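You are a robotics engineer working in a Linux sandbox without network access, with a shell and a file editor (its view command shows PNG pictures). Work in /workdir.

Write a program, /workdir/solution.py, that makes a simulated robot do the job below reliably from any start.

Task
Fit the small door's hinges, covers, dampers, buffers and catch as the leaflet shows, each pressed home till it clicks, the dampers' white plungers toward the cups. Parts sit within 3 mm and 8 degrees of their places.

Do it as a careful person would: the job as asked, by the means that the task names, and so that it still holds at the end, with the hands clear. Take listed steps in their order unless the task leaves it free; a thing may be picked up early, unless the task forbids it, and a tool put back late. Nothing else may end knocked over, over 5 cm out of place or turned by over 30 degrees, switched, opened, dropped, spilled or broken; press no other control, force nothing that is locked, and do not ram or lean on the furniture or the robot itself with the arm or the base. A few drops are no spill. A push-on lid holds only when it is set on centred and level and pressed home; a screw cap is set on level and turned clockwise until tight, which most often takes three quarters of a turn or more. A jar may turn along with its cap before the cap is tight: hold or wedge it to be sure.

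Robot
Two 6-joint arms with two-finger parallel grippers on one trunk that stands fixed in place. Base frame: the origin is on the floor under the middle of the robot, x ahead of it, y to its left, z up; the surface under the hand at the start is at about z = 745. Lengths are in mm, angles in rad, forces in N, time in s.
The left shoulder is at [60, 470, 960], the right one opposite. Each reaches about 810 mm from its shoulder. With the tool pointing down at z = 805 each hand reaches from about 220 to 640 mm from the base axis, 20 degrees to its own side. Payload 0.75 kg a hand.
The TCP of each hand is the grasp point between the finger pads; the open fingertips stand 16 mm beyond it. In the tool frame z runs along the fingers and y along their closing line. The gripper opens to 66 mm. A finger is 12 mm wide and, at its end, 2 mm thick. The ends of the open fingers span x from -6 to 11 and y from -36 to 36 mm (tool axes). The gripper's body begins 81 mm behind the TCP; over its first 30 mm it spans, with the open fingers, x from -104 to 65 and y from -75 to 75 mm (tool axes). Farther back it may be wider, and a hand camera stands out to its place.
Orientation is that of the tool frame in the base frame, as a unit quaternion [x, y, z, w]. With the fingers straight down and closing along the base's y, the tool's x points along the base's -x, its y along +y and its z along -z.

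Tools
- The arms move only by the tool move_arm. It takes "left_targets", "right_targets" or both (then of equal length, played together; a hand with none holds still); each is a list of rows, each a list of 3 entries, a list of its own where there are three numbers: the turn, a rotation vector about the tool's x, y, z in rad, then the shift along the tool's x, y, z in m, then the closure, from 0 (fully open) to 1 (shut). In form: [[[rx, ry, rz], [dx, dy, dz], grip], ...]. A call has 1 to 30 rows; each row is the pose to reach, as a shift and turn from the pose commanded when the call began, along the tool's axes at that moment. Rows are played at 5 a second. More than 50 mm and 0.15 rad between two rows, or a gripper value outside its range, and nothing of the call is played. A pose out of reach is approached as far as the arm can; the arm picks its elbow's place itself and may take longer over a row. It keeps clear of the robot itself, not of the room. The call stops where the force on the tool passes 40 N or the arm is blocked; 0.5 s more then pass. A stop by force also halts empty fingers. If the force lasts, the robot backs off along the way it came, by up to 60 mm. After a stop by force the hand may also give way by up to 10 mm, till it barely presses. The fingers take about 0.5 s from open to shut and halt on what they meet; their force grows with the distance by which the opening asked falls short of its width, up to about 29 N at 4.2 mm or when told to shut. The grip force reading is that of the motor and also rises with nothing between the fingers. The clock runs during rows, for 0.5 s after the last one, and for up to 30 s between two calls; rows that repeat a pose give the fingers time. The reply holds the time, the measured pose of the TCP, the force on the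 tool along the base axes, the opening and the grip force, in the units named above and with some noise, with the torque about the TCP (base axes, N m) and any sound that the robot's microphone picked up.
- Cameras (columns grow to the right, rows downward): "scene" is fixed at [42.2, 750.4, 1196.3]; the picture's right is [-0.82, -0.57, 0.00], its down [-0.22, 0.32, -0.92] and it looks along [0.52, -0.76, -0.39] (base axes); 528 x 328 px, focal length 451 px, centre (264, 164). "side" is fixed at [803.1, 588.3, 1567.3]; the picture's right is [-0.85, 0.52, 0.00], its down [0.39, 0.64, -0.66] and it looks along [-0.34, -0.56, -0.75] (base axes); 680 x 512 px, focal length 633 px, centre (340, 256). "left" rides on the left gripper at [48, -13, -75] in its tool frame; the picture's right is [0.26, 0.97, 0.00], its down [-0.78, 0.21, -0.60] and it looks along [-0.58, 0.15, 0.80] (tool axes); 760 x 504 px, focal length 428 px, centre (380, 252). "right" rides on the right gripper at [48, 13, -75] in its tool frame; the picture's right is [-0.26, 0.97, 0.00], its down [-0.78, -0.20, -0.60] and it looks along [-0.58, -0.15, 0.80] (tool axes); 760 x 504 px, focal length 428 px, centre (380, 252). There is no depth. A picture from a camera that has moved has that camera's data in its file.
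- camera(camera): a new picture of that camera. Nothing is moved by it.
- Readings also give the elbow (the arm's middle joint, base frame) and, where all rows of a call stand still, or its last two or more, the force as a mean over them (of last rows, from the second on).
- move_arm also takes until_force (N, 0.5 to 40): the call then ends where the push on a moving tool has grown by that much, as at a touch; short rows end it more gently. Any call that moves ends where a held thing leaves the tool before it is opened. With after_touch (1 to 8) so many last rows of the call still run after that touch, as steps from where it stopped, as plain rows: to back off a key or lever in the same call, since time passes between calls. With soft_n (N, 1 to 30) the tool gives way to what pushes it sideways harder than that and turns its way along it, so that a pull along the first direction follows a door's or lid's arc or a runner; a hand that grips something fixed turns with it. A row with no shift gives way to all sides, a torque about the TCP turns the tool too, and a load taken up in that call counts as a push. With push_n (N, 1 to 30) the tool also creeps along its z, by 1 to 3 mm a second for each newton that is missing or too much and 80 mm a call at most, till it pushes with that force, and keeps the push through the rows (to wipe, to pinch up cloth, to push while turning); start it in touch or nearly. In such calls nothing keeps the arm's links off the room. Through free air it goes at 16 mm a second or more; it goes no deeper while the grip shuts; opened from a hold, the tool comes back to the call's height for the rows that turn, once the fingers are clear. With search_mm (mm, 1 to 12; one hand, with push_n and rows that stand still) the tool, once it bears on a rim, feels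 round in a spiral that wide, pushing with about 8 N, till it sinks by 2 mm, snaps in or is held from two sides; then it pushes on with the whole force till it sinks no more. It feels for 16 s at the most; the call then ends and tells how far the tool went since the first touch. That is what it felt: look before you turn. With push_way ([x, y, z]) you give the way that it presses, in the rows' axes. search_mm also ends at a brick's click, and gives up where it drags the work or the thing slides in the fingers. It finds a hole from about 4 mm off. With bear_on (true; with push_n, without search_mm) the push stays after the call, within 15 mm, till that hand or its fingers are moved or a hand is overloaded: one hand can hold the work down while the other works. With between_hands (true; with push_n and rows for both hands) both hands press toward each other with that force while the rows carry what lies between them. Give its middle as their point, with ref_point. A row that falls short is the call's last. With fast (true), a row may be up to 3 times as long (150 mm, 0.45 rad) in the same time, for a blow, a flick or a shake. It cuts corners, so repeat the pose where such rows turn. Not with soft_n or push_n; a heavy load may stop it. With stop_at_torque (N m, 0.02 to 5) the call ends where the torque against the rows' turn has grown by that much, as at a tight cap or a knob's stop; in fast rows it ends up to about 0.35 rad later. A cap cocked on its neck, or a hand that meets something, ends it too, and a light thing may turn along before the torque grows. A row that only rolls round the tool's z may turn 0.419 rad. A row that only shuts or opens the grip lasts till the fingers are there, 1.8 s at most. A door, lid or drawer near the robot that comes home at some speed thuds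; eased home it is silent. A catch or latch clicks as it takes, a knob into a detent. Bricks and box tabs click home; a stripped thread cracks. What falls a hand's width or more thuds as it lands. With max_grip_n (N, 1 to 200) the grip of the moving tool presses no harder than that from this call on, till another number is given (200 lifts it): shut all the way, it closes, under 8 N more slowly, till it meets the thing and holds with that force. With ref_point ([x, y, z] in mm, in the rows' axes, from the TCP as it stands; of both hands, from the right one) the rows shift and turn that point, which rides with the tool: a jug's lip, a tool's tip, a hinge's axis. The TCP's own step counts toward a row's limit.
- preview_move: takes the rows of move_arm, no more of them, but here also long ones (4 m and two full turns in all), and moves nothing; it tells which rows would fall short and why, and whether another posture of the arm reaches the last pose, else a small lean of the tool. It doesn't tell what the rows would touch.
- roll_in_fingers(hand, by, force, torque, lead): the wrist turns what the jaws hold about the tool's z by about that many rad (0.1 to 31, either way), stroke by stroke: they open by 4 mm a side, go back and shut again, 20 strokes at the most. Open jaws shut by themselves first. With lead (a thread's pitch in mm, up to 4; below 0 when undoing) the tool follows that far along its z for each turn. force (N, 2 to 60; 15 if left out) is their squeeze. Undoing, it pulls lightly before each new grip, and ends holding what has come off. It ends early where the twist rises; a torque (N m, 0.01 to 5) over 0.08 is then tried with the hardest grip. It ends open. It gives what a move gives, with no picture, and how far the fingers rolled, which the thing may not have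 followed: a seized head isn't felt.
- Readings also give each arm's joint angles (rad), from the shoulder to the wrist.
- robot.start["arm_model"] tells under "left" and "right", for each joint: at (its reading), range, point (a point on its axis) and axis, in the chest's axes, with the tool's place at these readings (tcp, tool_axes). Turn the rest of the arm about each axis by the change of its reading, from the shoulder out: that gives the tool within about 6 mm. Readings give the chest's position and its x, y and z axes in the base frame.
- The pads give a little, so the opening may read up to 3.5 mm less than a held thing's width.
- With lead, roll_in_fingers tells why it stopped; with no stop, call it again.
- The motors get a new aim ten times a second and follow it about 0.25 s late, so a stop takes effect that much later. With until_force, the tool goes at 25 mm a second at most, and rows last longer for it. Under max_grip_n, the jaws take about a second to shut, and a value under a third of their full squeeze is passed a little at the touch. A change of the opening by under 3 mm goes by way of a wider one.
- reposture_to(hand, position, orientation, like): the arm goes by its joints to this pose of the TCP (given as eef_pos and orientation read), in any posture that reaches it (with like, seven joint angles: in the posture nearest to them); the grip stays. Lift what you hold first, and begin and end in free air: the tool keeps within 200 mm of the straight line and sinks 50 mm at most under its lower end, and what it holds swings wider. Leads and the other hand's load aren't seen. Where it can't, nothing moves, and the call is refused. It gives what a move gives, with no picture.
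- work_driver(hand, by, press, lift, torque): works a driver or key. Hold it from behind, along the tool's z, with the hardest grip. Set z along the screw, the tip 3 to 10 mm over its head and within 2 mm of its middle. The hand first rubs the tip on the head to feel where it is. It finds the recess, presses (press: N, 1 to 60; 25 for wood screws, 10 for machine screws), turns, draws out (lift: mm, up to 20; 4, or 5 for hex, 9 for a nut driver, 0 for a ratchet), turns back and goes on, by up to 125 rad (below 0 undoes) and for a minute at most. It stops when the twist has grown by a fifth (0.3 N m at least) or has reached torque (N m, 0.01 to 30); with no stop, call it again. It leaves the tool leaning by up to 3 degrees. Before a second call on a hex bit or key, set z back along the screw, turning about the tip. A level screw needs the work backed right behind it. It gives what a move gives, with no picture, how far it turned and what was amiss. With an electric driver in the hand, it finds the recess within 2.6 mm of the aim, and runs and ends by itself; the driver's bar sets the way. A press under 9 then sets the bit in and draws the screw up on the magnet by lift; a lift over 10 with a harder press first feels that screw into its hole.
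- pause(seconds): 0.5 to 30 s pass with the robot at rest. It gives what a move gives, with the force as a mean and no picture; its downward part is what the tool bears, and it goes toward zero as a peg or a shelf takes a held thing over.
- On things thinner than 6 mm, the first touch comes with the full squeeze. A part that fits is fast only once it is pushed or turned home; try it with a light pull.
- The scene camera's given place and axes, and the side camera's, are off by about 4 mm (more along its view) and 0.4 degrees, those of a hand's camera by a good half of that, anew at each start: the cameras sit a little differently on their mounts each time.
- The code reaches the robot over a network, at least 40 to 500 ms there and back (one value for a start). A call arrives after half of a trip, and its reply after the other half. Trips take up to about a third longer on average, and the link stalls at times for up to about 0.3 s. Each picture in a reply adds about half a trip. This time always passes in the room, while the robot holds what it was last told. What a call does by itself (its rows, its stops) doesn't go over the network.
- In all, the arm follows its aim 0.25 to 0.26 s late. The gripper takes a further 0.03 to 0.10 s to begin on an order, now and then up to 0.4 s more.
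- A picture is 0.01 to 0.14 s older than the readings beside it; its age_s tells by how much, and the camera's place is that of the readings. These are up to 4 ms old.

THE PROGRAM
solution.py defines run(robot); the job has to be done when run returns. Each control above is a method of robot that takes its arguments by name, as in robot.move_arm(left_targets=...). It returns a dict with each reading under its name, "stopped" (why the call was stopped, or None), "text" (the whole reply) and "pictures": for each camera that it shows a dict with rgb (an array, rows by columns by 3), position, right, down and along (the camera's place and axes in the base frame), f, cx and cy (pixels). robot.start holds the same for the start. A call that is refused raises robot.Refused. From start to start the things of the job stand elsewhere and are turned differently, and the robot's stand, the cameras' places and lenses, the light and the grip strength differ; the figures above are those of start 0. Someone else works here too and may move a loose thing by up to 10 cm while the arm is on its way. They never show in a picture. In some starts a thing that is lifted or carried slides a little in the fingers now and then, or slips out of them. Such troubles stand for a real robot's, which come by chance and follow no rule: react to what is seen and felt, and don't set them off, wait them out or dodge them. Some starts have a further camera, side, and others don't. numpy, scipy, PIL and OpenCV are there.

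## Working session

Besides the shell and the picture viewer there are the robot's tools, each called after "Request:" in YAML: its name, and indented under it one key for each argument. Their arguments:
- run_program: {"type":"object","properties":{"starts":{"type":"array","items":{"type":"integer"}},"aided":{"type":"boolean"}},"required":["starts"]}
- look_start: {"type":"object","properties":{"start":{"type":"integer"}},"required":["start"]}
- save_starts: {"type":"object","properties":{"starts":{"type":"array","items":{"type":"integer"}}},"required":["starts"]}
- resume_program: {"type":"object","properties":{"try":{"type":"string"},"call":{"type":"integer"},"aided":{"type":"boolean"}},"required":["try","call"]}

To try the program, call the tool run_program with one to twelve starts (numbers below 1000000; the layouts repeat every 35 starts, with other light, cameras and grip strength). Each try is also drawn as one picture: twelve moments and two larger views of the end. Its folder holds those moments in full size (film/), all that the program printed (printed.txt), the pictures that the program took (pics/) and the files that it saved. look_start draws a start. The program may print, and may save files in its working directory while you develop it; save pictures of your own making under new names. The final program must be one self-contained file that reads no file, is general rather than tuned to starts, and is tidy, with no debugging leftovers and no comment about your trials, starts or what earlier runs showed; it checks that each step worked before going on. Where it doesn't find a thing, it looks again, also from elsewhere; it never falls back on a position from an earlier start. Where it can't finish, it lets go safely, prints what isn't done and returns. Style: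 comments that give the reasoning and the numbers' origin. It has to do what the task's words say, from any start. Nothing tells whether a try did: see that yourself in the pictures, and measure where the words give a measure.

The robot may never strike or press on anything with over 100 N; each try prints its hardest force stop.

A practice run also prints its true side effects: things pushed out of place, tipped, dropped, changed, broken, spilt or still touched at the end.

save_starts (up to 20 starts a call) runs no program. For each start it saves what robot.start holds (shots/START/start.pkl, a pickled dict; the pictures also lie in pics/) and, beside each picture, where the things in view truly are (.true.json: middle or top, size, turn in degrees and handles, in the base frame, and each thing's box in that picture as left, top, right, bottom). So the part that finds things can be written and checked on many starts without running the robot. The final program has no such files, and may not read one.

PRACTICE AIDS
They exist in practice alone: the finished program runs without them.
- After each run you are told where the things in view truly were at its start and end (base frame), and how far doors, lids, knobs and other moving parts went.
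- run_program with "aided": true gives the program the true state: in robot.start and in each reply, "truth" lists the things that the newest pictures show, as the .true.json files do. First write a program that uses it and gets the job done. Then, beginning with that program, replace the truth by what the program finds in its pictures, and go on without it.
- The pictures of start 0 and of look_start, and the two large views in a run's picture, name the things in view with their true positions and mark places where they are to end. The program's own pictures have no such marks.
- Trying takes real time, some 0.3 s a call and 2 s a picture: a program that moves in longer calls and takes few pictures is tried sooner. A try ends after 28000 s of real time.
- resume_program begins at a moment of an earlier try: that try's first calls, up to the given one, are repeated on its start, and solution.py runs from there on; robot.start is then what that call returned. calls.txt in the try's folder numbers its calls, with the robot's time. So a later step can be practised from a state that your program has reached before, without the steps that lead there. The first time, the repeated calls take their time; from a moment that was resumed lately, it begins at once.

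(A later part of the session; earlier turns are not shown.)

View /workdir/runs/045_start173/film.png

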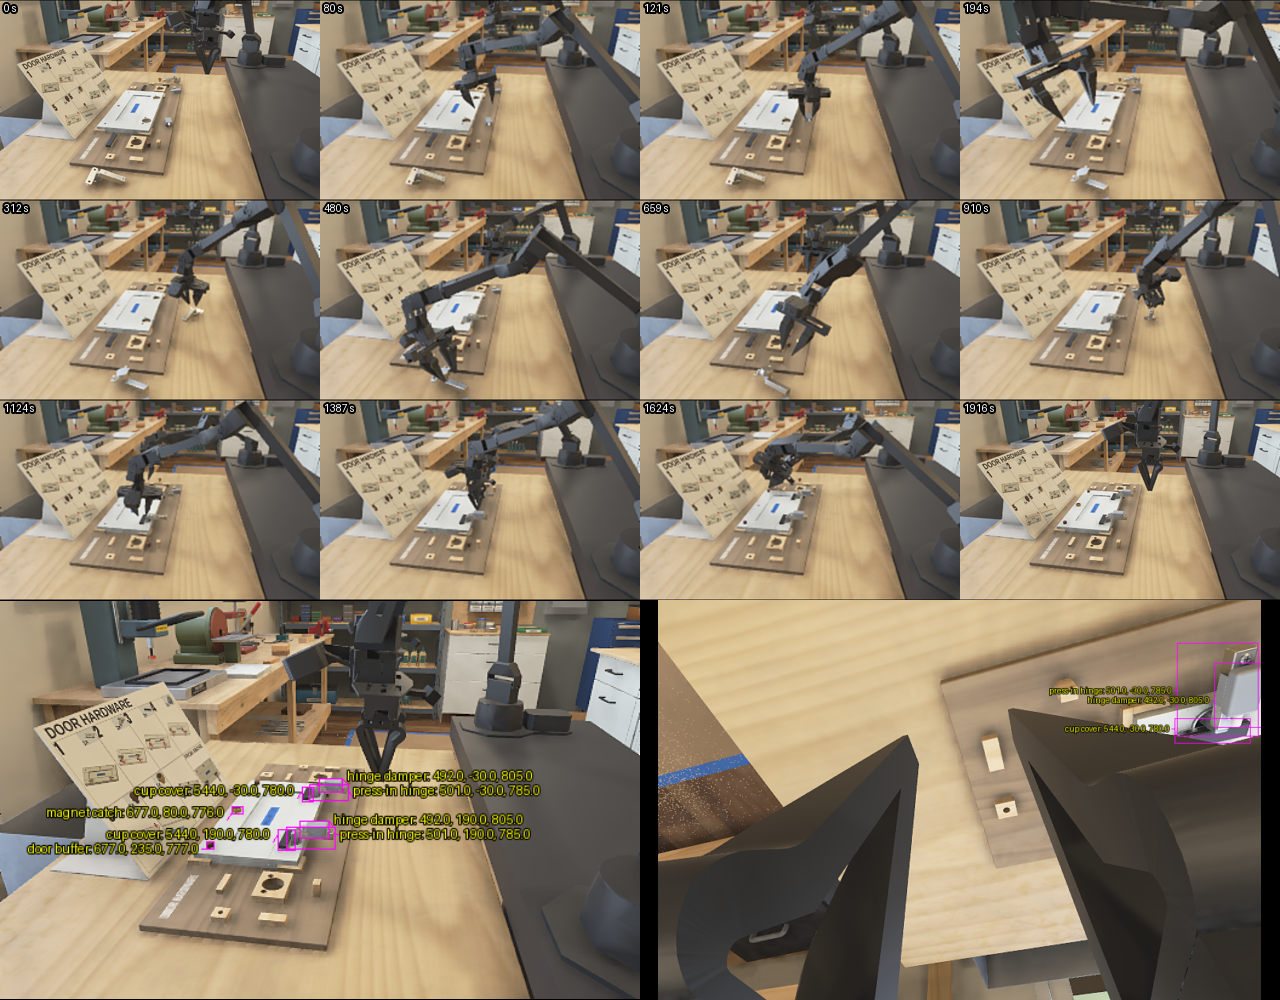

